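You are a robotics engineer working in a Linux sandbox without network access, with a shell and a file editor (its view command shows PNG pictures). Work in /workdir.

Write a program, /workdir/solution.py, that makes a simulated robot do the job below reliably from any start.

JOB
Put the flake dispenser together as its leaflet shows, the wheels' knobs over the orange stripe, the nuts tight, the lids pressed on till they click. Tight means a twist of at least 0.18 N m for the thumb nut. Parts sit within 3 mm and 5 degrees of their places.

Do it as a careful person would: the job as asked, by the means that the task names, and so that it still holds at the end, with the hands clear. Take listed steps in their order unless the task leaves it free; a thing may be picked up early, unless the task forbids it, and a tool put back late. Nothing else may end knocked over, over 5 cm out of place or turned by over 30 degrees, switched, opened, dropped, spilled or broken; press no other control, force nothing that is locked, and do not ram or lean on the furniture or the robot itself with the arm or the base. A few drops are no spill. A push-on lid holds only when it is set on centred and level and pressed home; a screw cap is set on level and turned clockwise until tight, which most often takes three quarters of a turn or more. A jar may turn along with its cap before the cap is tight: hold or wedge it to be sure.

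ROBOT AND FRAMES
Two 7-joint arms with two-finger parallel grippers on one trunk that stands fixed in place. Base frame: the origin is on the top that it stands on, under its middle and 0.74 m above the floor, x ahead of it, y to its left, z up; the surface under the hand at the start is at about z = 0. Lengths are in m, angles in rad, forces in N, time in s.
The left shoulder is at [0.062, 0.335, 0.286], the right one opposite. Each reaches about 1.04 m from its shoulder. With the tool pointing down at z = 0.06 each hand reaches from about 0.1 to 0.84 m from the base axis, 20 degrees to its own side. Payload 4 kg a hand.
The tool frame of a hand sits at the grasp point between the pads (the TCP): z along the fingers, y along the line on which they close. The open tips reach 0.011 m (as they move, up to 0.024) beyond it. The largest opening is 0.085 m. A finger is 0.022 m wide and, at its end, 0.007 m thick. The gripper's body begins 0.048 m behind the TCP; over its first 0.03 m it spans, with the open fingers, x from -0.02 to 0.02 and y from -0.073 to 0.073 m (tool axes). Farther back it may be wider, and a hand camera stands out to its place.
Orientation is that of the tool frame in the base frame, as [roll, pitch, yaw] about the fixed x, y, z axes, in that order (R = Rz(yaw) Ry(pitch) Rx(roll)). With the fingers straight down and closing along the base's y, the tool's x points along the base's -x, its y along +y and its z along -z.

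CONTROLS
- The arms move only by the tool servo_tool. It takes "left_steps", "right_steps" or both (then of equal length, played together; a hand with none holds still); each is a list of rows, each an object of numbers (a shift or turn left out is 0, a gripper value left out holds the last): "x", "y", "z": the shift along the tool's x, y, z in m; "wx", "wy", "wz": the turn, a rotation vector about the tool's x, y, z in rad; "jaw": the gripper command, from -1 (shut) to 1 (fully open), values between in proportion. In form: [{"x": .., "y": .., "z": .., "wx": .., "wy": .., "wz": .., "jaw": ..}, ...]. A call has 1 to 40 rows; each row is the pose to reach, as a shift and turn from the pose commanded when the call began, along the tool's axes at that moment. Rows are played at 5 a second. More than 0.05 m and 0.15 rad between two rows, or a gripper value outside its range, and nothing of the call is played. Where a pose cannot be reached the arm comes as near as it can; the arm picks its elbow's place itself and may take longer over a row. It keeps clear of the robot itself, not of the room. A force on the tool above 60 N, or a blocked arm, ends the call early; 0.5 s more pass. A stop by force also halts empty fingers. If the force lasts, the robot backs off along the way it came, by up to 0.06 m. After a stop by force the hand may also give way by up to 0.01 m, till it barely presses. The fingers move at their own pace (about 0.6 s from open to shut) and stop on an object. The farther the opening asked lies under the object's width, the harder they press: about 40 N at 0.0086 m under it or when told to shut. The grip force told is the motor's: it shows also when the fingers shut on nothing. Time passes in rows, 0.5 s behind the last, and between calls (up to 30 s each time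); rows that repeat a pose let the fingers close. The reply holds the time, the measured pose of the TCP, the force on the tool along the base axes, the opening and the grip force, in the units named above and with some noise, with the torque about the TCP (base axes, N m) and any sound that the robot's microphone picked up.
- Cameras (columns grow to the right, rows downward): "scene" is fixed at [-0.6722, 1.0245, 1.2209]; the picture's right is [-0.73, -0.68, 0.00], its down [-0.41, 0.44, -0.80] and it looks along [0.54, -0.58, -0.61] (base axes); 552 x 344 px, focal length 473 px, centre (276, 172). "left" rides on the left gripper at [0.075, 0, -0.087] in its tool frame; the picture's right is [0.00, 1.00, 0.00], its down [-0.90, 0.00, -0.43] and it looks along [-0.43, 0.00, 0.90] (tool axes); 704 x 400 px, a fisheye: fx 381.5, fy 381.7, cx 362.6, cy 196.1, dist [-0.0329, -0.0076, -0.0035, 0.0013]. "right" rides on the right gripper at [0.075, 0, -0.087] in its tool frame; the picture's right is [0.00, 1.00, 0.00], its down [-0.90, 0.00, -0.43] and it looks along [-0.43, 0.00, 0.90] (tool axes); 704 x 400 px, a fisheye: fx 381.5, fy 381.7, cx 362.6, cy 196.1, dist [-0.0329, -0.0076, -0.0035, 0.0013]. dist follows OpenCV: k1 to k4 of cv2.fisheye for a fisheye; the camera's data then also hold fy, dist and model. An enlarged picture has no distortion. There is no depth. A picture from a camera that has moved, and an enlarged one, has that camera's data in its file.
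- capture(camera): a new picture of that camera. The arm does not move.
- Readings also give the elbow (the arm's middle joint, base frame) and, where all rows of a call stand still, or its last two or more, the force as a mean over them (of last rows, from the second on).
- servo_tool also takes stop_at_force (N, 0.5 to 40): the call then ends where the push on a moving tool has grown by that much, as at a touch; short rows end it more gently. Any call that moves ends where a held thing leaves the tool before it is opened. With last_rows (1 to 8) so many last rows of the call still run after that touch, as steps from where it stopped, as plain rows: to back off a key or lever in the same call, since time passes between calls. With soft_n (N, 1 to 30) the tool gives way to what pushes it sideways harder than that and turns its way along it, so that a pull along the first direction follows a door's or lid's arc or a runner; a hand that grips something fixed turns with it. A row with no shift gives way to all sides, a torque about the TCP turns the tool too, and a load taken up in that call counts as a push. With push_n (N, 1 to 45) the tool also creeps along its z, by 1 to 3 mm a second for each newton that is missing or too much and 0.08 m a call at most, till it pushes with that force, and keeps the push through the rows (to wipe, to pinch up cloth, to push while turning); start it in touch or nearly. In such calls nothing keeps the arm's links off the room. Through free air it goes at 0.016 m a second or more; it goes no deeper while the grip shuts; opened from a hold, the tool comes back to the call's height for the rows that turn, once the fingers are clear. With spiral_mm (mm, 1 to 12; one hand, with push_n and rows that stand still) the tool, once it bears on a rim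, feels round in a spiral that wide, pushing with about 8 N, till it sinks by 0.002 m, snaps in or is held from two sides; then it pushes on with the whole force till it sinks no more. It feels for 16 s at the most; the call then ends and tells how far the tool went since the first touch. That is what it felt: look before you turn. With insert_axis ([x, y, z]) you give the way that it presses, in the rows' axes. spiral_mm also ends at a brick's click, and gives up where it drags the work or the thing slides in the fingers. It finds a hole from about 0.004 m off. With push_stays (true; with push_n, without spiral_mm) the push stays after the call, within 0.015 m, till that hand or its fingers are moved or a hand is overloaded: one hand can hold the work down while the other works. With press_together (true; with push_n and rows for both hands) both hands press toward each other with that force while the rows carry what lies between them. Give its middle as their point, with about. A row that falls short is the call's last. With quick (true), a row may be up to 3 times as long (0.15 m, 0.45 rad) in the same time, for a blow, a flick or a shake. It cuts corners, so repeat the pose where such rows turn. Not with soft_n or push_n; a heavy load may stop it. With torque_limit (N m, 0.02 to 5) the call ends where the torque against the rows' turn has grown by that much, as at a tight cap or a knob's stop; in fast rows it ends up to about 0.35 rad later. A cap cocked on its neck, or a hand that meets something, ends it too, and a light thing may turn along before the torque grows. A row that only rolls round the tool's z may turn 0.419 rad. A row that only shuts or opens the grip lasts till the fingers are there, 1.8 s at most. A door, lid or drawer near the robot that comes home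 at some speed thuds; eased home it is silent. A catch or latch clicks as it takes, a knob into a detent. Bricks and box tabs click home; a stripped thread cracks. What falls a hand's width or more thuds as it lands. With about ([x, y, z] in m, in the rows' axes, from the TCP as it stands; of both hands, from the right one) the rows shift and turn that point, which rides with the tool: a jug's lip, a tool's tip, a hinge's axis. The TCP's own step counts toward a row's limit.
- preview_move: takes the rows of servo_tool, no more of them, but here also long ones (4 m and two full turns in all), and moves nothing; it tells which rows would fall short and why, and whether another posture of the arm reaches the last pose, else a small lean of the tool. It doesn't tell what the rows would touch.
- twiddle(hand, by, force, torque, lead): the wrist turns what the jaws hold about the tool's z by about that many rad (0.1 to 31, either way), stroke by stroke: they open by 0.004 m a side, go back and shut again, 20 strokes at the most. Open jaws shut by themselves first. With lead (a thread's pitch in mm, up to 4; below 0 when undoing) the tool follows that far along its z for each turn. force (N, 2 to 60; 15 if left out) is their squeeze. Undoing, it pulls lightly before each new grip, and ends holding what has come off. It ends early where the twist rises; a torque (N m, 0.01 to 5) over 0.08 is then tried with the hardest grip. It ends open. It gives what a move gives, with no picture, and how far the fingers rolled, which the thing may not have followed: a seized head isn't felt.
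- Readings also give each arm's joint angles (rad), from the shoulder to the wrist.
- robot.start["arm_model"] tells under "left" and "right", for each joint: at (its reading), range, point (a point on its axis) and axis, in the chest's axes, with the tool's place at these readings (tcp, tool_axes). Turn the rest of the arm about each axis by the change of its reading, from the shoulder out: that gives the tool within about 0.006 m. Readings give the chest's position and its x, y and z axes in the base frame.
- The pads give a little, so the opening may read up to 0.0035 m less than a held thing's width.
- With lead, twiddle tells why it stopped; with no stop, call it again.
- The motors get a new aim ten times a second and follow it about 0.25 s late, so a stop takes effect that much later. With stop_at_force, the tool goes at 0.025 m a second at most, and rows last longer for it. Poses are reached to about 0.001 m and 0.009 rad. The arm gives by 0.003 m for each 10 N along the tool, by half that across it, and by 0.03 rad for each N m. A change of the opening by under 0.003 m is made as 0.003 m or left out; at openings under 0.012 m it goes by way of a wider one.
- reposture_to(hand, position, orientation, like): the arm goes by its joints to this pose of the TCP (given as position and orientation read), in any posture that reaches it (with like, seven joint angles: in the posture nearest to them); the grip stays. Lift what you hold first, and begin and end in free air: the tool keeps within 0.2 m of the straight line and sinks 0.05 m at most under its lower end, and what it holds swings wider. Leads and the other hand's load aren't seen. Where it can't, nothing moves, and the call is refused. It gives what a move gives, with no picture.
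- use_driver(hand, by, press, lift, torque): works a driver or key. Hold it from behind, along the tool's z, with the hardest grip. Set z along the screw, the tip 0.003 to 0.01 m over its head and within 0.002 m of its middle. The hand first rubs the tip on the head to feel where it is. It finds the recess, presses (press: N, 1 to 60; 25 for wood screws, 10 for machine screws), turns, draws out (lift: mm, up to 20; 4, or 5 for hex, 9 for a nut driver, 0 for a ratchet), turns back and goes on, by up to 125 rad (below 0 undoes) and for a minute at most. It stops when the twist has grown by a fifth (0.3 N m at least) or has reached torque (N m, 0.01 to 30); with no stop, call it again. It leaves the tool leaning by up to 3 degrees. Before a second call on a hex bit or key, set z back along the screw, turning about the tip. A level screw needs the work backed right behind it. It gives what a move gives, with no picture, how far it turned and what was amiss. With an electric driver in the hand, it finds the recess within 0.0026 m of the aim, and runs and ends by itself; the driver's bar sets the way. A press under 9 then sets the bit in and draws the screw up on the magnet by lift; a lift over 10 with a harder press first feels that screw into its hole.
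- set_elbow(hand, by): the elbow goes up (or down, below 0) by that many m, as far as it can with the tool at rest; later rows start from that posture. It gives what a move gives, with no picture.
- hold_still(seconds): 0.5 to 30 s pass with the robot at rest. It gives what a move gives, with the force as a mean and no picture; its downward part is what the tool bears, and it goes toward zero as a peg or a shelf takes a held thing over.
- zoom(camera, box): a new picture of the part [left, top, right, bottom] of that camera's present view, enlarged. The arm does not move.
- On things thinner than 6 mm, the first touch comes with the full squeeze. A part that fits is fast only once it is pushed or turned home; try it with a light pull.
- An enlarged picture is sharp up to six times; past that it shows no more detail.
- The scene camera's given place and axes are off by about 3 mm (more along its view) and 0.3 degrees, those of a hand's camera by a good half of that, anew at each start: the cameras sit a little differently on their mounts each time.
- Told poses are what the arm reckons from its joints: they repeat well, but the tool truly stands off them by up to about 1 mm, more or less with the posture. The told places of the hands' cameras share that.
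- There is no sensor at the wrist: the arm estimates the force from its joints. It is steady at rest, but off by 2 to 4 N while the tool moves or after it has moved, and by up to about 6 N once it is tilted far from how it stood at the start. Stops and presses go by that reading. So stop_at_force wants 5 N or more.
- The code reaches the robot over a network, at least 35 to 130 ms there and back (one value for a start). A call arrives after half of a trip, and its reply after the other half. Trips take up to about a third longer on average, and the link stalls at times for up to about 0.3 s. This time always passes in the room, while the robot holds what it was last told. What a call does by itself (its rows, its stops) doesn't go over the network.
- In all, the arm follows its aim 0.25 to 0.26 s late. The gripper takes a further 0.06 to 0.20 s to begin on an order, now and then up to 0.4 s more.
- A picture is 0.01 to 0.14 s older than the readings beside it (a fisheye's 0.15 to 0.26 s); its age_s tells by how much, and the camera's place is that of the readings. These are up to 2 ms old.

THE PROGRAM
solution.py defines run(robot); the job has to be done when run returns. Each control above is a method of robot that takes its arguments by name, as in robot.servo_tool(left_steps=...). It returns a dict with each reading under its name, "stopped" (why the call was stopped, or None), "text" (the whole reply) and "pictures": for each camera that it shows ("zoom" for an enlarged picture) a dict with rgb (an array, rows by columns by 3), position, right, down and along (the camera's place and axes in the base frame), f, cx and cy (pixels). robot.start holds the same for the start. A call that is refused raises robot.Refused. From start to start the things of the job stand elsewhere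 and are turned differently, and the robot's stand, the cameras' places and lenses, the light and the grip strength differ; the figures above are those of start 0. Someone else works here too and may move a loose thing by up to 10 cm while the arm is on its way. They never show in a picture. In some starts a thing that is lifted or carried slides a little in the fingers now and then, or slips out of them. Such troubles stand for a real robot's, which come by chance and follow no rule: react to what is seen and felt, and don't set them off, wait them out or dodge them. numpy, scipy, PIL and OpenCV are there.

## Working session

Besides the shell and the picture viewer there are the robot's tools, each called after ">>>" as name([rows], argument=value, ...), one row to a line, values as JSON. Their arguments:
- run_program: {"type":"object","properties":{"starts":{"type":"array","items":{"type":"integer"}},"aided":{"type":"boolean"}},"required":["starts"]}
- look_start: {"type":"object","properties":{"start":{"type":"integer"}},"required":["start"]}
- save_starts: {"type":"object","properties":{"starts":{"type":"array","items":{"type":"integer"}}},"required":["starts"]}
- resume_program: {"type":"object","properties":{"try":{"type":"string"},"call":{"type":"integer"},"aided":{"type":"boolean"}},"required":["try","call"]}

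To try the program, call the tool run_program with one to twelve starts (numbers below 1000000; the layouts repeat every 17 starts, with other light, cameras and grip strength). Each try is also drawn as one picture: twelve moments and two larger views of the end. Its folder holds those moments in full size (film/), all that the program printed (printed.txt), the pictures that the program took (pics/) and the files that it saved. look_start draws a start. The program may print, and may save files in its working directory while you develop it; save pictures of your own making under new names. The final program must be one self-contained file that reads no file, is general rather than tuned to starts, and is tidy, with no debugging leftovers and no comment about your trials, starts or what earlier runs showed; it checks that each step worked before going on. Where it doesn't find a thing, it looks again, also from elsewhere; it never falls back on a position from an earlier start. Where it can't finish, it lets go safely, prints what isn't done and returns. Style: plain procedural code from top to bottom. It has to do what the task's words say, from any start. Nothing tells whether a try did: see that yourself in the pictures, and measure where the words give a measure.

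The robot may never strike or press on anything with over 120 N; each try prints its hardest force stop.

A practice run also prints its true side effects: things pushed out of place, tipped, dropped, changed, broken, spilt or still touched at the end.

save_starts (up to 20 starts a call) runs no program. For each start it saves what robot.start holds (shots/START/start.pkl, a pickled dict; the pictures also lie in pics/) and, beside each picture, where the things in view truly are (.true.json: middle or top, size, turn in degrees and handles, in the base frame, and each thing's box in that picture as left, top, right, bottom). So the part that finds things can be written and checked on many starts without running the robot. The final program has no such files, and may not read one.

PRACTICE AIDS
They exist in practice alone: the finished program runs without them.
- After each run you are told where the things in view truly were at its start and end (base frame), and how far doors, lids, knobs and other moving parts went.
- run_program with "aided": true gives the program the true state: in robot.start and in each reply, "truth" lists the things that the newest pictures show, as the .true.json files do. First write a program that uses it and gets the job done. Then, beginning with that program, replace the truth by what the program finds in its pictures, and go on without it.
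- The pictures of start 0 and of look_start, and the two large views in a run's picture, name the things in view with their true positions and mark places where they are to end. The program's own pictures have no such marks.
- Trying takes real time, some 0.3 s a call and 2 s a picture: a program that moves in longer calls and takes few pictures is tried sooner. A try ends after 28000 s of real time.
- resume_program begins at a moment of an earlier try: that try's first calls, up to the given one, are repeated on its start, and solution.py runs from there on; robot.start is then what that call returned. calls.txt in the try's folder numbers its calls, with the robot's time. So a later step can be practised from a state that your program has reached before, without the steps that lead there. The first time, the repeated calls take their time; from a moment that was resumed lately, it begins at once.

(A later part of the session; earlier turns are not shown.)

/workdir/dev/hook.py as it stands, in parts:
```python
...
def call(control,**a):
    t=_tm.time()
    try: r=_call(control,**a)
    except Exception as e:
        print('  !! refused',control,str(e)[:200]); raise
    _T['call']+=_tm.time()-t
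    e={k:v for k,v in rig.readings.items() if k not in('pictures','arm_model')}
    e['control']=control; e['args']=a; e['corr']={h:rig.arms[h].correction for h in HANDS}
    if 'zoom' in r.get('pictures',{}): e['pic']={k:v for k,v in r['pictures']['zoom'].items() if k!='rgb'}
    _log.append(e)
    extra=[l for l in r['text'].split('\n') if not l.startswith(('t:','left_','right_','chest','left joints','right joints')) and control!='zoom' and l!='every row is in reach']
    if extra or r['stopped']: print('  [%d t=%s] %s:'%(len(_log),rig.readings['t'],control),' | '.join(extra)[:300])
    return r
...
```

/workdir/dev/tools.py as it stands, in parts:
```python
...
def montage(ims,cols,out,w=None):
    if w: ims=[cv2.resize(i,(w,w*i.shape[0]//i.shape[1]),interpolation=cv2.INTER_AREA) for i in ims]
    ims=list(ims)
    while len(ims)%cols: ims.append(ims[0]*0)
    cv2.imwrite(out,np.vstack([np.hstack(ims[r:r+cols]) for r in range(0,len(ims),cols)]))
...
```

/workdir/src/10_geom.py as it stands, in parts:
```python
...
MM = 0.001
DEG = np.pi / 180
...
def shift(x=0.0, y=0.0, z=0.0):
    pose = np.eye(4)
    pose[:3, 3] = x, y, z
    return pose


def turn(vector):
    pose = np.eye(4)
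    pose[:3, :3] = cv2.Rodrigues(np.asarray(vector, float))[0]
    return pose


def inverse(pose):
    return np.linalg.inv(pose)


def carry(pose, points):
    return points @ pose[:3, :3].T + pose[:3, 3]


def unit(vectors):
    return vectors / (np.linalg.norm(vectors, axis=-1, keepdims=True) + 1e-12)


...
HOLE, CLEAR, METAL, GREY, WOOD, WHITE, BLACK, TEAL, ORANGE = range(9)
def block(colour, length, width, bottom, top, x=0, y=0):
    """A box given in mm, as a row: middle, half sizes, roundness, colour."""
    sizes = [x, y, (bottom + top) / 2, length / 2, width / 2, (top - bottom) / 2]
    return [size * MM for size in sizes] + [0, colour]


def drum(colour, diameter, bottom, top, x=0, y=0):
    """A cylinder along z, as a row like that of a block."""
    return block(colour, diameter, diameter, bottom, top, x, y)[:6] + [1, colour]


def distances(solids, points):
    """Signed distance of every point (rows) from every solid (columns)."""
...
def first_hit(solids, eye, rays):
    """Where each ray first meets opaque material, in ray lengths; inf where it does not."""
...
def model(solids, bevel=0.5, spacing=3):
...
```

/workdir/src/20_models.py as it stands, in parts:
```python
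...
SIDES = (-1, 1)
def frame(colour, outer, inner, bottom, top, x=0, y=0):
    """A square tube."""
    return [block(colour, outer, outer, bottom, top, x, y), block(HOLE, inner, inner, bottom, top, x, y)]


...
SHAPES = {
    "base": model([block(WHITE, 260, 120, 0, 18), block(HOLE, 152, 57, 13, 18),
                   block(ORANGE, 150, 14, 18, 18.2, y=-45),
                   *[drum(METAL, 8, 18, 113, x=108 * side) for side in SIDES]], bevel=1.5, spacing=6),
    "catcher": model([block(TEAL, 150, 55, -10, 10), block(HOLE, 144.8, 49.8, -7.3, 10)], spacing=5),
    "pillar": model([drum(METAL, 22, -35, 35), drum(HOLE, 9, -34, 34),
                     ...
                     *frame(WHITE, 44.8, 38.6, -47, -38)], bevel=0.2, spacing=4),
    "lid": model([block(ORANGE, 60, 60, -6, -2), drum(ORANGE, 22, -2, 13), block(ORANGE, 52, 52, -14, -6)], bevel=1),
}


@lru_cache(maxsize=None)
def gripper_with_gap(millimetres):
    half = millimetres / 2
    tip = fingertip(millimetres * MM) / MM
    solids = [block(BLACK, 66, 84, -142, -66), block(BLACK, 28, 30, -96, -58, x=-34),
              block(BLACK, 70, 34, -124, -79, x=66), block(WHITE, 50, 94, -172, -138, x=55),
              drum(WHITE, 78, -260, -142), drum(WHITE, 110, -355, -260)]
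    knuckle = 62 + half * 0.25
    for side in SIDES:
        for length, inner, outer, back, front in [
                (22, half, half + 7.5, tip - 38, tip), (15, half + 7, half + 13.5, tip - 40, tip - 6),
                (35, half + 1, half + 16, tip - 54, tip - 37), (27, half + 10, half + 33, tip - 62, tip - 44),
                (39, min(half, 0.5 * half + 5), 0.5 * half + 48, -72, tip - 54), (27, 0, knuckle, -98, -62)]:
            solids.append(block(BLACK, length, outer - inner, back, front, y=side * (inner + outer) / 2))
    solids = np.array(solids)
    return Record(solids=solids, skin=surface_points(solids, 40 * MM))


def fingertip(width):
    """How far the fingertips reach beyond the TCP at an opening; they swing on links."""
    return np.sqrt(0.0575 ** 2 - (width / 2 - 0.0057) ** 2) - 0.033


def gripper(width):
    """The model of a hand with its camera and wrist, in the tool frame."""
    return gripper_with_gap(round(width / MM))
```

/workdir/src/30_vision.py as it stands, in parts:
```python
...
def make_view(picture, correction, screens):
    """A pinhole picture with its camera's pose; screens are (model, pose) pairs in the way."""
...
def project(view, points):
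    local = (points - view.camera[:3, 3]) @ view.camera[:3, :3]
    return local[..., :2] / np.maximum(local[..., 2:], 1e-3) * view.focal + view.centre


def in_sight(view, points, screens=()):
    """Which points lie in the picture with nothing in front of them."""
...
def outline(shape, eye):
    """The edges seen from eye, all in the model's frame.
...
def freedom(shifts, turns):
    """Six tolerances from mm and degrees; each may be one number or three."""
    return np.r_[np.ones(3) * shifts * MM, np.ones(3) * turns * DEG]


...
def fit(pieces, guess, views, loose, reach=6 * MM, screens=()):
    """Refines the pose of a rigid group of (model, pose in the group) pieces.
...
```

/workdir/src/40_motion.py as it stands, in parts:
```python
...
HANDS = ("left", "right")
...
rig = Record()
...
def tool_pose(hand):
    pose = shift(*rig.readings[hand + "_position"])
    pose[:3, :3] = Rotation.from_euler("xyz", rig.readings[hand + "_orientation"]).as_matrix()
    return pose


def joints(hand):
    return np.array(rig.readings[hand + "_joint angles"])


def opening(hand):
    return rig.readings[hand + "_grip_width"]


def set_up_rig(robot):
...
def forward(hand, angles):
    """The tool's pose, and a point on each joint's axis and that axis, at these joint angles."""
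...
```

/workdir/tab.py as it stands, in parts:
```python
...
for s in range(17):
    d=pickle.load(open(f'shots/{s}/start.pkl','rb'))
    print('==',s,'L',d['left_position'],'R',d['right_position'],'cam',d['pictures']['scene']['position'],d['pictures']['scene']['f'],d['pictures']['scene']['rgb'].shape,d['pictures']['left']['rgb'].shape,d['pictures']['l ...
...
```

```bash
cd /workdir; sed -i "s/if not l.startswith(('t:',/if not l.startswith(('stops so far','hardest press','t:',/" dev/hook.py
cat >> dev/tools.py <<'E'
def load_run(d):
    st,log=pickle.load(open(d+'/log.pkl','rb'))
    set_up_rig(Record(start=st,Refused=Exception))
    return st,log
def at_call(log,n): rig.readings=log[n-1]
def run_view(d,log,n,corr=None):
    e=log[n-1]; rig.readings=e; h=e['args']['camera']
    p=dict(e['pic']); p['rgb']=cv2.imread(f'{d}/pics/{n:03d}_zoom.png')[:,:,::-1]
    v=make_view(p,e['corr'][h] if corr is None else corr[h],[(gripper(opening(k)),tool_pose(k)) for k in HANDS]); v.rgb=p['rgb']; v.hand=h; v.n=n
    return v
NAMES={'dispenser base':'base','crumb catcher':'catcher','bridge plate':'plate','pillar':'pillar','chute':'chute','paddle wheel':'wheel','hopper':'hopper','thumb nut':'nut','hopper lid':'lid','dispenser leaflet':'leaflet','hopper board':'hopper board','pillar board':'pillar board'}
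def truth(s):
    seen={}
    for c in ['scene','left','right']:
        for t in json.load(open(f'/workdir/shots/{s}/pics/000_{c}.true.json'))['things']:
            t['kind']=NAMES[t['name']]; seen[(t['name'],tuple(t['centre']))]=t
    return list(seen.values())
E
cat > dev/pre.py <<'E'
import glob as _g
for f in sorted(_g.glob('/workdir/src/*.py'))+['/workdir/dev/tools.py']: exec(compile(open(f).read(),f,'exec'))
np.set_printoptions(precision=3,suppress=True,linewidth=170)
E
cat > /tmp/a.py <<'E'
exec(open('dev/pre.py').read())
for s in [0,4,6,8,9,27,11,12,15]:
    st,log=load_run(f'runs/007_start{s}')
    print(s,[t['centre'] for t in truth(s) if t['kind']=='leaflet'],'start',[rig.arms[h].points[5] for h in HANDS],end=' ')
    for e in log:
        if e['stopped']:
            h='left' if 'left hand' in e['stopped'] else 'right'
            T,P,A=forward(h,np.array(e[h+'_joint angles'])); print(P[5][[0,2]],end='')
    print()
for s in list(range(17))+[17,23,34,44,1000,500010]:
    d=pickle.load(open(f'shots/{s}/start.pkl','rb')); print(s,[np.array(d[h+'_position'])[[0,2]] for h in HANDS],end=';')
ims=[]
for s in [17,34,23,27,44,1000,500010,6,15]:
    im=pickle.load(open(f'shots/{s}/start.pkl','rb'))['pictures']['scene']['rgb'][:,:,::-1].copy(); cv2.putText(im,str(s),(5,25),0,1,(0,255,255),2); ims.append(im)
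montage(ims,3,'v/a.png')
E
python3 /tmp/a.py | sed 's/array//g'
```

```text
0 [[0.603, 0.016, 0.133]] start [([0.539, 0.067, 0.621]), ([ 0.463, -0.403,  0.616])] [0.539 0.651][0.462 0.656]
4 [] start [([0.447, 0.109, 0.61 ]), ([ 0.429, -0.334,  0.56 ])] [0.449 0.68 ][0.448 0.643]
6 [[0.643, 0.029, 0.126]] start [([0.5  , 0.214, 0.58 ]), ([ 0.491, -0.233,  0.622])] [0.5   0.649][0.488 0.651]
8 [[0.586, -0.098, 0.13]] start [([0.458, 0.044, 0.579]), ([ 0.451, -0.45 ,  0.603])] [0.459 0.652][0.451 0.652][0.452 0.64 ]
9 [[0.62, 0.076, 0.131]] start [([0.455, 0.07 , 0.589]), ([ 0.524, -0.423,  0.607])] [0.455 0.655][0.524 0.653][0.459 0.654]
27 [] start [([ 0.377, -0.001,  0.549]), ([ 0.367, -0.564,  0.573])] [0.374 0.673][0.365 0.65 ][0.376 0.672][0.445 0.643][0.444 0.643][0.445 0.642]
11 [[0.564, 0.164, 0.13]] start [([0.433, 0.155, 0.604]), ([ 0.353, -0.131,  0.652])] [0.433 0.651]
12 [[0.548, 0.065, 0.124]] start [([0.455, 0.066, 0.557]), ([ 0.439, -0.321,  0.619])] [0.455 0.629][0.438 0.646][0.488 0.629][0.419 0.64 ][0.418 0.64 ][0.426 0.639][0.426 0.641][0.431 0.64 ][0.431 0.639]
15 [] start [([0.373, 0.052, 0.649]), ([ 0.523, -0.439,  0.571])] [0.524 0.65 ]
0 [([0.539, 0.312]), ([0.464, 0.307])];1 [([0.375, 0.329]), ([0.444, 0.244])];2 [([0.44 , 0.338]), ([0.449, 0.302])];3 [([0.447, 0.242]), ([0.457, 0.255])];4 [([0.446, 0.3  ]), ([0.429, 0.25 ])];5 [([0.376, 0.274]), ([0.436, 0.289])];6 [([0.5  , 0.271]), ([0.491, 0.312])];7 [([0.376, 0.265]), ([0.538, 0.263])];8 [([0.458, 0.27 ]), ([0.452, 0.293])];9 [([0.455, 0.28 ]), ([0.524, 0.297])];10 [([0.543, 0.302]), ([0.202, 0.343])];11 [([0.433, 0.295]), ([0.353, 0.342])];12 [([0.455, 0.247]), ([0.439, 0.309])];13 [([0.374, 0.353]), ([0.386, 0.35 ])];14 [([0.458, 0.25 ]), ([0.451, 0.252])];15 [([0.373, 0.34 ]), ([0.524, 0.261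])];16 [([0.452, 0.263]), ([0.561, 0.253])];17 [([0.541, 0.308]), ([0.488, 0.262])];23 [([0.441, 0.34 ]), ([0.411, 0.335])];34 [([0.539, 0.283]), ([0.457, 0.305])];44 [([0.376, 0.249]), ([0.202, 0.338])];1000 [([0.375, 0.268]), ([0.346, 0.35 ])];500010 [([0.429, 0.312]), ([0.473, 0.318])];
```

View /workdir/v/a.png

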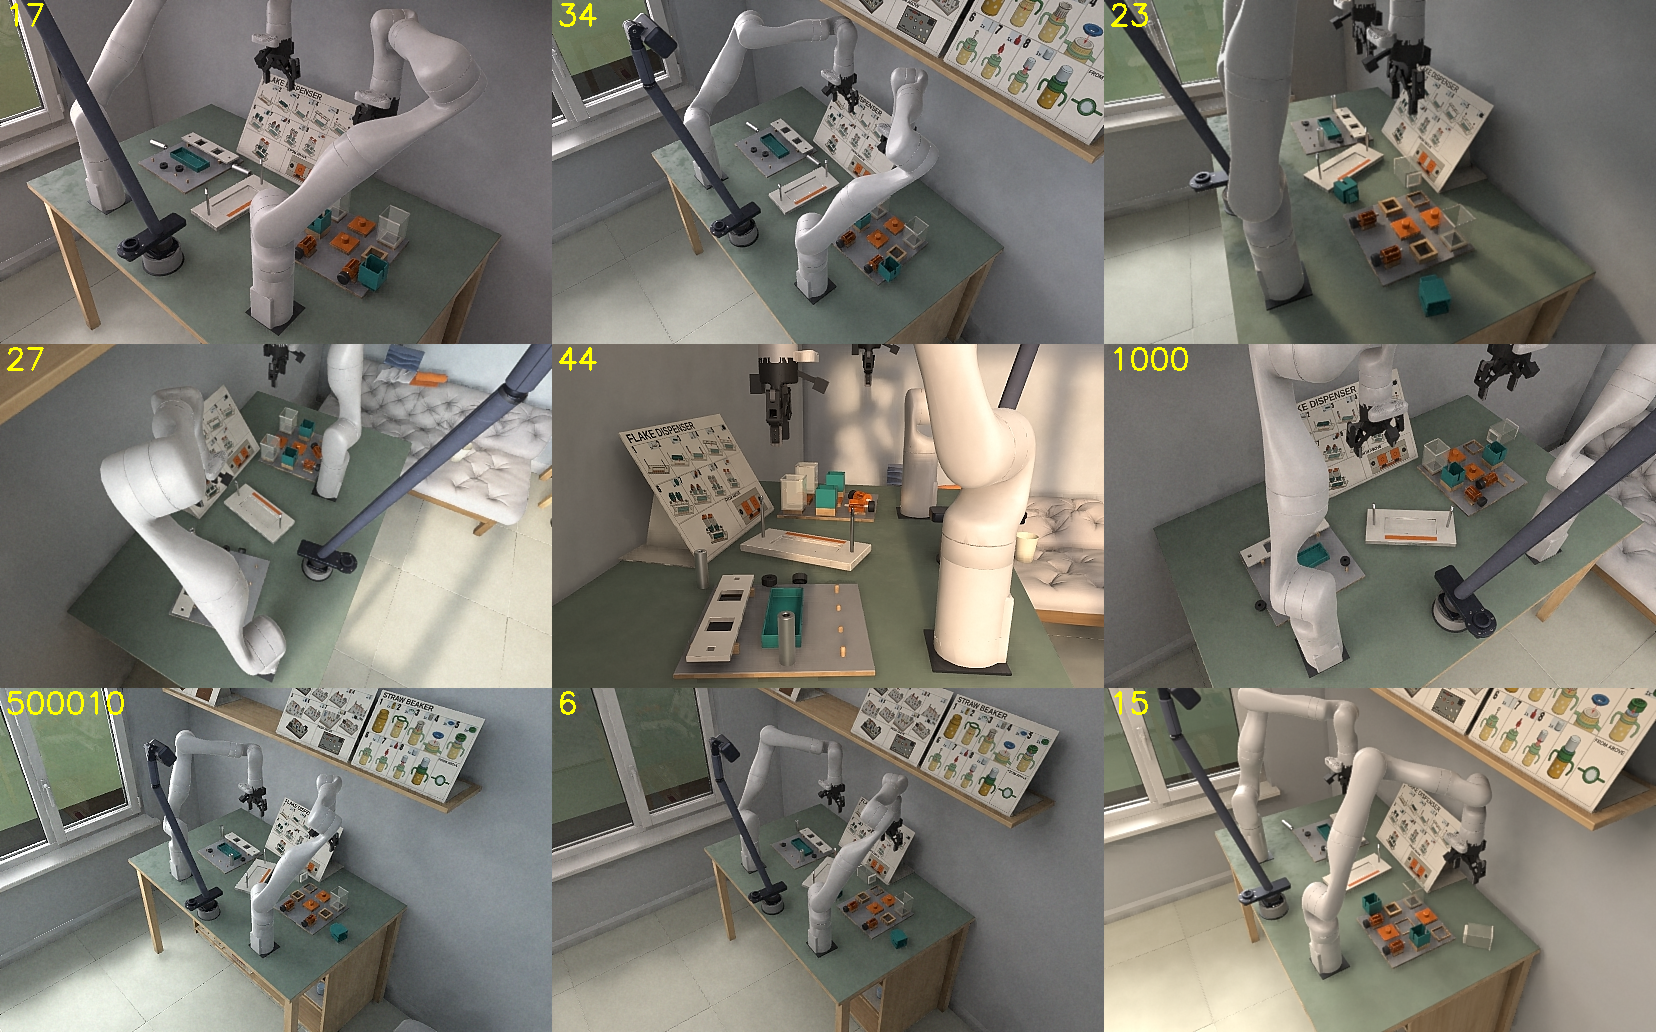

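```bash
cd /workdir
cat > /tmp/a.py <<'E'
exec(open('dev/pre.py').read())
def ortho(v,T,z,hx,hy,res=0.0004):
    xs,ys=np.meshgrid(np.arange(-hx,hx,res),np.arange(hy,-hy,-res))
    px=project(v,carry(T,np.dstack([xs,ys,xs*0+z]))).astype(np.float32)
    im=cv2.remap(np.ascontiguousarray(v.rgb[:,:,::-1]),px,None,cv2.INTER_CUBIC)
    for x in np.arange(-0.14,0.141,0.02):
        for y in np.arange(-0.14,0.141,0.02): cv2.circle(im,(int((x+hx)/res),int((hy-y)/res)),1 if abs(x*y)>1e-9 else 2,(255,0,0),-1)
    return im
d='runs/007_start4'; st,log=load_run(d)
ims=[ortho(run_view(d,log,8),shift(.352,.301,-.007)@turn(Z*-84*DEG),0.008,.16,.16),ortho(run_view(d,log,38),shift(.418,-.297,-.007)@turn(Z*-83*DEG),0.008,.16,.16)]
d='runs/007_start27'; st,log=load_run(d)
ims+= [cv2.resize(run_view(d,log,n).rgb[:,:,::-1],(800,800)) for n in (10,26)]
montage(ims,2,'v/a.png')
print([t for s in (4,) for t in truth(s) if 'board' in t['kind']])
import os
print([t for s in os.listdir('shots') for t in truth(s) if 'pillar board' in t['kind']][:1])
E
python3 /tmp/a.py
```

```text
[ WARN:0@0.256] global loadsave.cpp:275 findDecoder imread_('runs/007_start4/pics/008_zoom.png'): can't open/read file: check file path/integrity
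Traceback (most recent call last):
  File "/tmp/a.py", line 10, in <module>
    ims=[ortho(run_view(d,log,8),shift(.352,.301,-.007)@turn(Z*-84*DEG),0.008,.16,.16),ortho(run_view(d,log,38),shift(.418,-.297,-.007)@turn(Z*-83*DEG),0.008,.16,.16)]
               ~~~~~~~~^^^^^^^^^
  File "/workdir/dev/tools.py", line 58, in run_view
    p=dict(e['pic']); p['rgb']=cv2.imread(f'{d}/pics/{n:03d}_zoom.png')[:,:,::-1]
                               ~~~~~~~~~~~~~~~~~~~~~~~~~~~~~~~~~~~~~~~~^^^^^^^^^^
TypeError: 'NoneType' object is not subscriptable
```

View /workdir/v/a.png

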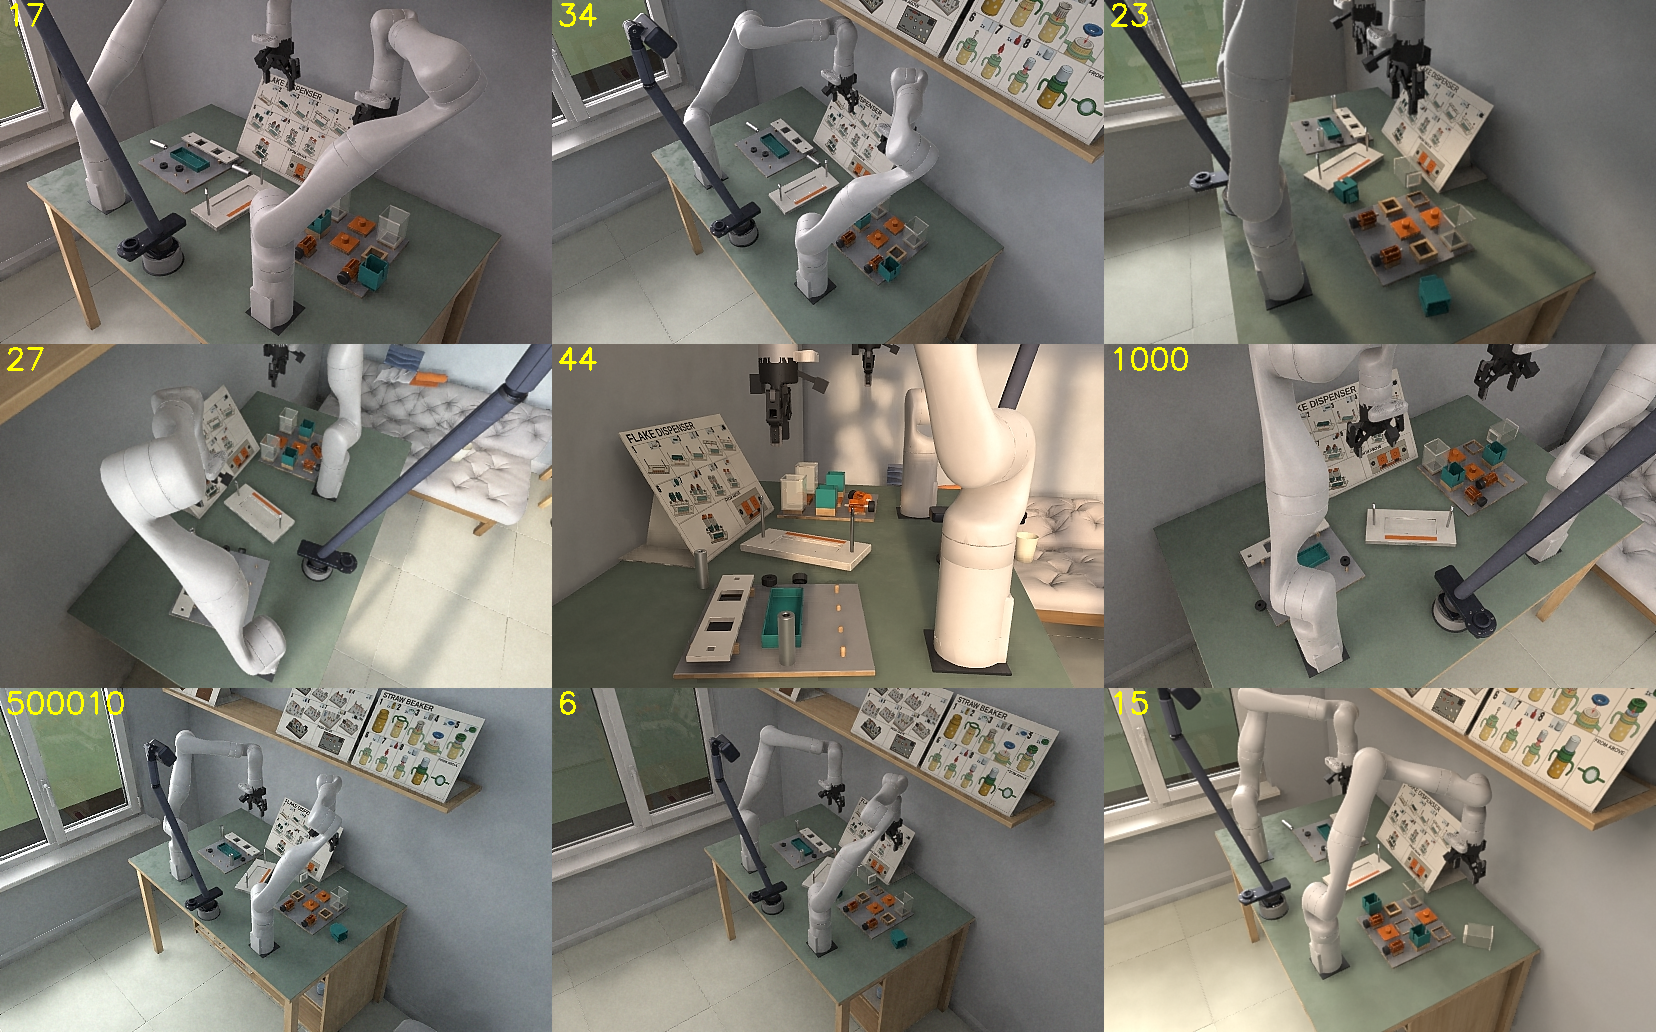

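```bash
cd /workdir; ls runs/007_start4/pics | grep png | tr '\n' ' '; echo; ls runs/007_start12/pics | grep png | tr '\n' ' '; grep zoom runs/007_start4/calls.txt | head -3; df -h . | tail -1
python3 - <<'E'
s=open('/workdir/dev/tools.py').read()
s=s.replace("cv2.imread(f'{d}/pics/{n:03d}_zoom.png')","cv2.imread(sorted(glob.glob(d+'/pics/*_zoom.png'),key=lambda f:int(f.split('/')[-1].split('_')[0]))[sum('pic' in x for x in log[:n-1])])")
open('/workdir/dev/tools.py','w').write(s)
E
rm v/a.png; python3 /tmp/a.py
```

```text
000_left.png 000_right.png 000_scene.png 007_zoom.png 010_zoom.png 012_zoom.png 014_zoom.png 017_zoom.png 019_zoom.png 022_zoom.png 024_zoom.png 026_zoom.png 028_zoom.png 031_zoom.png 033_zoom.png 035_zoom.png 038_zoom.png 040_zoom.png 043_zoom.png 045_zoom.png 047_zoom.png 
000_left.png 000_right.png 000_scene.png 007_zoom.png 010_zoom.png 012_zoom.png 014_zoom.png 017_zoom.png 019_zoom.png 022_zoom.png 024_zoom.png 026_zoom.png 028_zoom.png 031_zoom.png 033_zoom.png 035_zoom.png 038_zoom.png 040_zoom.png 043_zoom.png 045_zoom.png 047_zoom.png 6 11.3 s zoom
8 13.2 s zoom
10 15.4 s zoom
/dev/vda        252G  1.8G   80G   3% /
[{'name': 'hopper board', 'centre': [0.418, -0.297, 0.007], 'size': [0.26, 0.26, 0.028], 'yaw': -83.0, 'tilt': 0, 'foot_top_z': [-0.007, 0.021], 'box': [222, -53, 556, 235], 'kind': 'hopper board'}]
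[]
```

View /workdir/v/a.png

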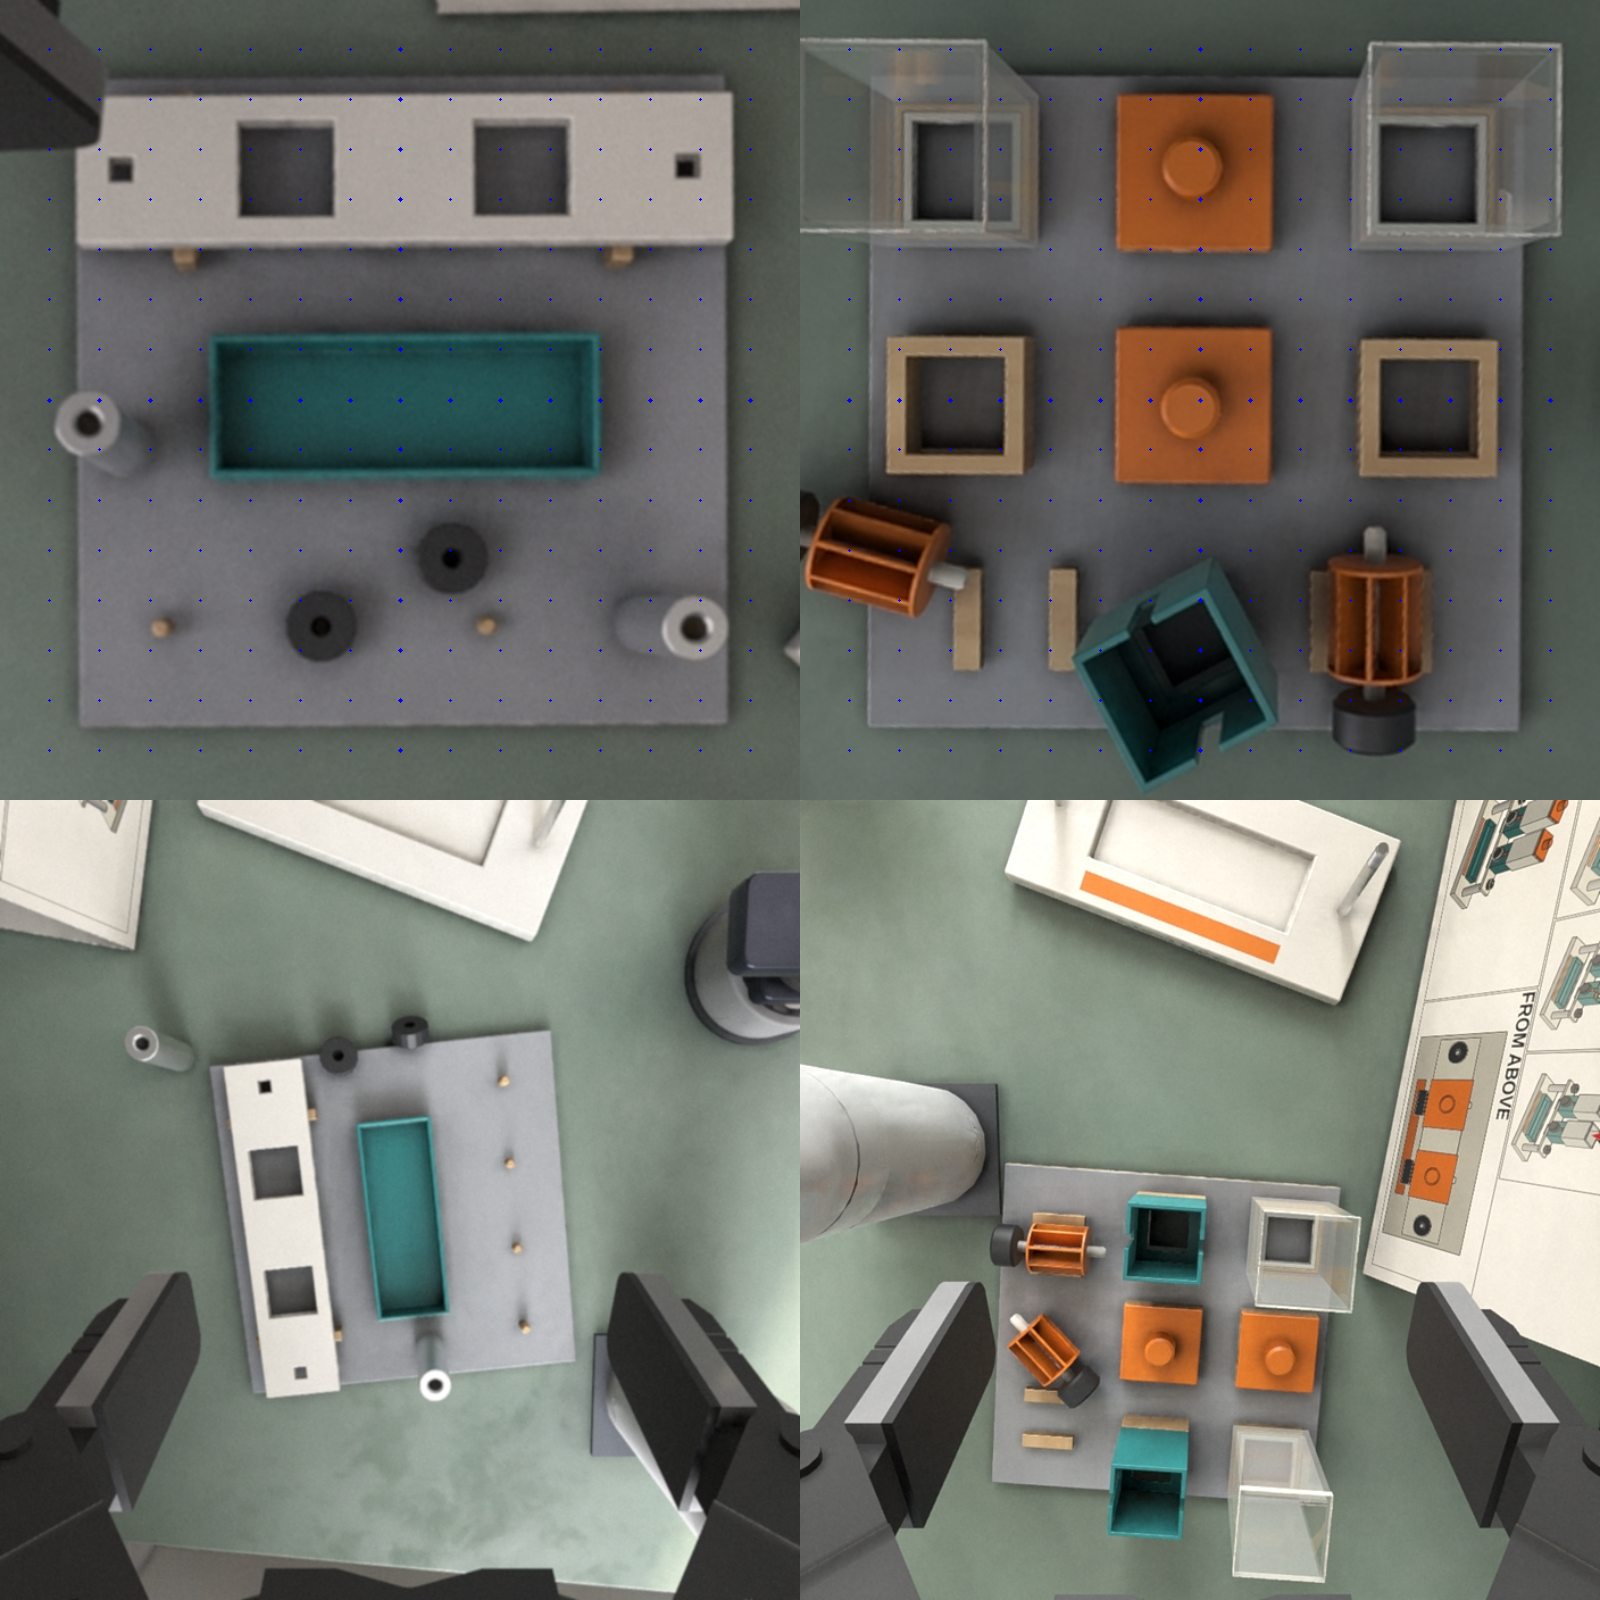

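```bash
cd /workdir; python3 - <<'E'
s=open('/workdir/src/20_models.py').read()
s=s.replace('''-14, -6)], bevel=1),
}
''','''-14, -6)], bevel=1),
    "pillar board": model([block(GREY, 260, 260, 0, 8),
                           *[block(WOOD, 8, 66, 8, 22, x=85 * side, y=90) for side in SIDES],
                           *[drum(WOOD, 7, 8, 23, x=x, y=-90) for x in (-97.5, -32.5, 32.5, 97.5)]], spacing=8),
    "hopper board": model([block(GREY, 260, 260, 0, 8),
                           *[row for side in SIDES for row in frame(WOOD, 52, 38, 8, 28, x=90 * side)],
                           *[row for side in SIDES for row in frame(WOOD, 58, 47, 8, 20, x=90 * side, y=90)],
                           *[row for y in (0, 90) for row in frame(WOOD, 60, 54, 8, 18, y=y)],
                           *[block(WOOD, 10, 40, 8, 14, x=x, y=-88) for x in (-89, -51, 51, 89)]], spacing=8),
    "leaflet": model([block(WHITE, 420, 322, -2, 0)], spacing=12),
}
LEAFLET_UP = np.array([0, np.sin(55 * DEG), np.cos(55 * DEG)])

# For each kind: how many there are, how often it repeats in a turn about its z (0: it is round),
# whether it is the same upside down, and which of its axes may point up when it is at rest.
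KINDS = {
    "base": Record(count=1, folds=1, flips=False, ups=[Z]),
    "leaflet": Record(count=1, folds=1, flips=False, ups=[LEAFLET_UP]),
    "pillar board": Record(count=1, folds=1, flips=False, ups=[Z]),
    "hopper board": Record(count=1, folds=1, flips=False, ups=[Z]),
    "catcher": Record(count=1, folds=2, flips=False, ups=[Z, -Z, Y]),
    "plate": Record(count=1, folds=2, flips=True, ups=[Z]),
    "chute": Record(count=2, folds=2, flips=False, ups=[Z, X, Y, -Z]),
    "lid": Record(count=2, folds=4, flips=False, ups=[Z, -Z]),
    "wheel": Record(count=2, folds=0, flips=False, ups=[X, Z]),
    "nut": Record(count=2, folds=0, flips=True, ups=[Z, X]),
    "hopper": Record(count=2, folds=4, flips=False, ups=[Z, X, -Z]),
    "pillar": Record(count=2, folds=0, flips=True, ups=[Z, X]),
}
FURNISHINGS = ("base", "leaflet", "pillar board", "hopper board")


def standing_on(up):
    """The turn that brings a direction of a model to point up."""
    axis = np.cross(up, Z)
    return turn((unit(axis) if axis.any() else X) * np.arccos(np.clip(up[2], -1, 1)))
''')
open('/workdir/src/20_models.py','w').write(s)
E
cat > src/35_search.py <<'E'
# ---------------------------------------------------------------- searching pictures for things

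VOXEL = 3 * MM
HEADINGS = 8
TELLING_COLOURS = (WOOD, WHITE, BLACK, TEAL, ORANGE)


def colour_shares(tone, usual):
    """How much each tone looks like each of the telling colours, from 0 to 1."""
    light, red = tone[..., 0] - usual[0], tone[..., 1] - usual[1]
    teal, orange = np.clip((-red - 0.12) / 0.12, 0, 1), np.clip((red - 0.38) / 0.15, 0, 1)
    plain = 1 - teal - orange
    return np.stack([np.clip((red - 0.1) / 0.1, 0, 1) * plain, np.clip((light - 0.1) / 0.25, 0, 1) * plain,
                     np.clip((-light - 0.25) / 0.35, 0, 1) * plain, teal, orange], -1)


def overhead_clues(view):
    """Edges by heading and colours of a view, redrawn as if the camera looked straight down.

    Gives the layers, the last of which marks what is in sight, and their focal length.
    """
    eye, focal = view.camera[:3, 3], 130
    slants = (np.arange(-450, 450, dtype=np.float32) + 0.5) / (3 * focal)
    ground = eye + eye[2] * np.dstack([*np.meshgrid(slants, slants, indexing="ij"), -np.ones((900, 900))])
    level = int(np.clip(np.log2(view.focal / (3 * focal)), 0, 3))
    tone = cv2.remap(view.layers[level], (project(view, ground) / 2 ** level).astype(np.float32), None,
                     cv2.INTER_LINEAR, borderMode=cv2.BORDER_REPLICATE)
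    seen = in_sight(view, ground[4::9, 4::9].reshape(-1, 3)).reshape(100, 100)
    seen = np.kron(ndimage.binary_erosion(seen), np.ones((3, 3), np.float32))
    along_x, along_y = (cv2.Sobel(tone, cv2.CV_32F, *order, scale=0.375) for order in ((0, 1), (1, 0)))
    energy = (along_x ** 2 + along_y ** 2).sum(2)
    doubled = np.arctan2(2 * (along_x * along_y).sum(2), (along_x ** 2 - along_y ** 2).sum(2))
    strength = energy / (energy + 0.01) * (energy > 0.4 * cv2.dilate(energy, np.ones((3, 3))))
    layers = []
    for heading in range(HEADINGS):
        response = strength * np.clip(3 * np.cos(doubled - 2 * np.pi * heading / HEADINGS) - 1.6, 0, 1)
        layers.append(cv2.dilate(response, np.ones((3, 3))))
    layers += list(np.moveaxis(colour_shares(tone, view.usual), 2, 0))
    layers = [cv2.resize(layer, (300, 300), interpolation=cv2.INTER_AREA) * seen for layer in layers]
    return np.dstack([*layers, seen]), focal


def clue_volume(views, low, high):
    """For each voxel of a box, the mean of the clues that the views show there, from 0 to 255."""
    low = np.asarray(low, float)
    xs, ys, zs = (np.arange(low[axis], high[axis], VOXEL) for axis in range(3))
    maps = [(view.camera[:3, 3], *overhead_clues(view)) for view in views]
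    clues = np.zeros((HEADINGS + len(TELLING_COLOURS), len(zs), len(xs), len(ys)), np.uint8)
    for level, z in enumerate(zs):
        total = np.zeros((len(xs), len(ys), len(clues) + 1), np.float32)
        for eye, layers, focal in maps:
            rows, columns = ((places - at) * focal / max(eye[2] - z, 0.01) + len(layers) / 2
                             for places, at in zip((xs, ys), eye))
            (top, bottom), (left, right) = (np.searchsorted(line, (0, len(layers))) for line in (rows, columns))
            total[top:bottom, left:right] += layers[rows[top:bottom].astype(int)][:, columns[left:right].astype(int)]
        clues[:, level] = np.moveaxis(255 * total[..., :-1] / (total[..., -1:] + 0.3), 2, 0)
    return Record(low=low, clues=clues)


def coloured_patches(shape, eye):
    """Points of a model's telling colours that are seen from eye, and those colours."""
    targets = shape.skin[::max(1, len(shape.skin) // 150)]
    rays = 0.85 * targets + 0.15 * shape.middle - eye
    depth = first_hit(shape.solids, eye, rays)
    points = eye + (rays * np.minimum(depth, 9)[:, None])[np.isfinite(depth)]
    opaque = shape.solids[shape.solids[:, 7] > CLEAR]
    colours = opaque[np.abs(distances(opaque, points)).argmin(1), 7].astype(int)
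    return points[colours >= WOOD], colours[colours >= WOOD]


def evenly(count, most):
    return np.unique(np.linspace(0, count - 1, min(count, most)).round().astype(int))


def propose(volume, kind, up, heights, most):
    """The likeliest poses, with their scores, of a thing whose direction up points upward.

    heights bounds where its lowest point may be.
    """
    shape, tipped = SHAPES[kind], standing_on(up)
    edges = outline(shape, shape.middle + 0.5 * up)
    level = np.flatnonzero((np.abs(edges.directions @ up) < 0.45) & (edges.colours != CLEAR))
    inner = edges.colours[level] == HOLE
    chosen = np.r_[level[~inner][evenly((~inner).sum(), 36)], level[inner][evenly(inner.sum(), 12)]]
    patches, colours = coloured_patches(shape, shape.middle + 0.5 * up)
    tinted = [index for colour in set(colours) if kind != "hopper"
              for index in np.flatnonzero(colours == colour)[evenly((colours == colour).sum(), 20)]]
    points = np.vstack([edges.points[chosen], patches[tinted]]) - shape.middle
    below = -((shape.skin - shape.middle) @ up).min()
    _, levels, rows, columns = volume.clues.shape
    rises = np.round(points @ up / VOXEL).astype(int)
    first, last = np.round((np.array(heights) + below - volume.low[2]) / VOXEL).astype(int)
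    first, last = max(first, 0), min(last + 1, levels)
    margin = int(np.linalg.norm(carry(tipped, points)[:, :2], axis=1).max() / VOXEL) + 2
    clues = np.pad(volume.clues, ((0, 0), (0, 0), (margin, margin), (margin, margin)))
    folds = KINDS[kind].folds if abs(up[2]) == 1 else 1
    yaws = np.linspace(0, 2 * np.pi / max(folds, 1), int(3 * margin / folds) if folds else 1, endpoint=False)
    best = np.zeros((last - first, rows, columns), np.uint16)
    best_yaw = np.zeros(best.shape, np.float32)
    for yaw in yaws:
        facing = turn(Z * yaw) @ tipped
        across = carry(facing, edges.directions[chosen])
        headings = np.round(np.arctan2(across[:, 0], -across[:, 1]) * HEADINGS / np.pi).astype(int) % HEADINGS
        channels = np.r_[headings, HEADINGS + colours[tinted] - WOOD].astype(int)
        cells = np.round(carry(facing, points)[:, :2] / VOXEL).astype(int) + margin
        total = np.zeros_like(best)
        for channel, rise, (row, column) in zip(channels, rises, cells):
            if first + rise >= 0 and last + rise <= levels:
                total += clues[channel, first + rise:last + rise, row:row + rows, column:column + columns]
        np.putmask(best_yaw, total > best, yaw)
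        np.maximum(best, total, out=best)
    flat, found = best.max(0), []
    for _ in range(most):
        row, column = np.unravel_index(flat.argmax(), flat.shape)
        height = best[:, row, column].argmax()
        place = shift(*volume.low + VOXEL * np.array([row, column, first + height]))
        pose = place @ turn(Z * best_yaw[height, row, column]) @ tipped @ shift(*-shape.middle)
        found.append((flat[row, column] / 255 / len(points), pose))
        flat[max(row - 5, 0):row + 6, max(column - 5, 0):column + 6] = 0
    return found


def colour_agreement(shape, pose, views):
    """The share of a model's coloured surface that has that colour in the pictures."""
    shares = [0.5]
    for view in views:
        points, colours = coloured_patches(shape, carry(inverse(pose), view.camera[:3, 3]))
        points = carry(pose, points)
        seen = in_sight(view, points) & (colours > WHITE)
        columns, rows = project(view, points[seen]).round().astype(int).T
        tints = colour_shares(view.layers[0][rows, columns], view.usual)
        shares += list(tints[np.arange(len(tints)), colours[seen] - WOOD])
    return np.mean(shares) if len(shares) > 1 else 1.0


def best_views(kind, pose, views, most=4):
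    """The views that show most of a thing, and most closely."""
    shape = SHAPES[kind]
    points = carry(pose, shape.skin[evenly(len(shape.skin), 30)])
    worth = [in_sight(view, points).mean() ** 2 / np.linalg.norm(view.camera[:3, 3] - pose[:3, 3]) for view in views]
    return [views[index] for index in np.argsort(worth)[::-1][:most] if worth[index] > 0.3 * max(worth)]


def settle(kind, guess, views, reach=7 * MM, screens=()):
    """Fits a thing that lies about to the views. Gives its pose and a score from 0 to 1."""
    views = best_views(kind, guess, views)
    loose = freedom(8, 15 if kind not in FURNISHINGS else 1 if kind == "leaflet" else [0.01, 0.01, 5])
    pose, score = fit([(SHAPES[kind], np.eye(4))], guess, views, loose, reach, screens)
    return pose, score * (0.3 + 0.7 * colour_agreement(SHAPES[kind], pose, views))


E
python3 - <<'E'
s=open('/workdir/src/30_vision.py').read()
s=s.replace('''- 0.5,
                  size=''','''- 0.5, usual=np.median(layers[3], axis=(0, 1)),
                  size=''')
open('/workdir/src/30_vision.py','w').write(s)
E
cat > /tmp/a.py <<'E'
exec(open('dev/pre.py').read())
s=int(sys.argv[1]); d=f'runs/007_start{s}'; st,log=load_run(d); tr=truth(s)
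views=[run_view(d,log,n+1) for n,e in enumerate(log) if 'pic' in e]
t=time.time(); vol=clue_volume(views,[0.08,-0.72,-0.02],[0.70,0.72,0.15]); print('vol',time.time()-t)
for kind,K in KINDS.items():
    for up in K.ups:
        t=time.time(); c=propose(vol,kind,up,(-0.015,0.003 if kind in FURNISHINGS else 0.027),K.count+1); t1=time.time()
        print(kind,up,round(t1-t,1),end=': ')
        for sc,p in c:
            q,s2=settle(kind,p,views); ctr=carry(q,SHAPES[kind].middle)
            dd=min([np.linalg.norm(ctr-x['centre']) for x in tr if x['kind']==kind] or [-.001])
            print('%.2f %.2f d%.0f |'%(sc,s2,dd*1000),end=' ')
        print(round(time.time()-t1,1))
E
python3 /tmp/a.py 9
```

```text
vol 3.1381001472473145
base [0. 0. 1.] 0.8: 0.76 0.54 d2 | 0.61 0.40 d24 | 0.3
leaflet [0.    0.819 0.574] 0.5: 0.35 0.58 d29 | 0.33 0.82 d4 | 0.0
pillar board [0. 0. 1.] 0.6: 0.59 0.67 d-1 | 0.56 0.71 d-1 | 0.2
hopper board [0. 0. 1.] 0.7: 0.60 0.67 d-1 | 0.44 0.52 d-1 | 0.7
catcher [0. 0. 1.] 0.4: 0.85 0.79 d2 | 0.69 0.55 d23 | 0.2
catcher [-0. -0. -1.] 0.3: 0.88 0.79 d2 | 0.74 0.56 d16 | 0.1
catcher [0. 1. 0.] 0.6: 0.61 0.41 d22 | 0.60 0.43 d22 | 0.2
plate [0. 0. 1.] 0.7: 0.77 0.82 d1 | 0.59 0.60 d13 | 0.2
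chute [0. 0. 1.] 0.2: 0.72 0.61 d3 | 0.70 0.75 d2 | 0.53 0.39 d636 | 0.4
chute [1. 0. 0.] 0.5: 0.66 0.35 d17 | 0.62 0.52 d14 | 0.62 0.49 d14 | 0.4
chute [0. 1. 0.] 0.4: 0.61 0.40 d14 | 0.59 0.40 d652 | 0.58 0.39 d576 | 0.3
chute [-0. -0. -1.] 0.2: 0.69 0.65 d20 | 0.67 0.56 d19 | 0.60 0.41 d650 | 0.4
lid [0. 0. 1.] 0.1: 0.75 0.75 d3 | 0.75 0.80 d2 | 0.52 0.35 d30 | 0.2
lid [-0. -0. -1.] 0.1: 0.74 0.63 d10 | 0.70 0.65 d5 | 0.57 0.21 d90 | 0.3
wheel [1. 0. 0.] 0.6: 0.62 0.64 d1 | 0.61 0.62 d3 | 0.46 0.32 d185 | 0.2
wheel [0. 0. 1.] 0.0: 0.42 0.37 d12 | 0.41 0.36 d11 | 0.40 0.29 d176 | 0.2
nut [0. 0. 1.] 0.0: 0.62 0.45 d20 | 0.61 0.70 d2 | 0.48 0.44 d518 | 0.2
nut [1. 0. 0.] 0.1: 0.70 0.55 d522 | 0.66 0.46 d7 | 0.65 0.51 d8 | 0.1
hopper [0. 0. 1.] 0.1: 0.63 0.67 d4 | 0.50 0.50 d128 | 0.48 0.47 d194 | 0.4
hopper [1. 0. 0.] 0.4: 0.58 0.43 d350 | 0.58 0.36 d262 | 0.58 0.43 d369 | 0.3
hopper [-0. -0. -1.] 0.1: 0.56 0.52 d127 | 0.53 0.45 d127 | 0.52 0.42 d14 | 0.4
pillar [0. 0. 1.] 0.0: 0.58 0.75 d2 | 0.51 0.74 d2 | 0.46 0.57 d465 | 0.1
pillar [1. 0. 0.] 0.2: 0.69 0.66 d440 | 0.68 0.51 d261 | 0.67 0.64 d467 | 0.2
```

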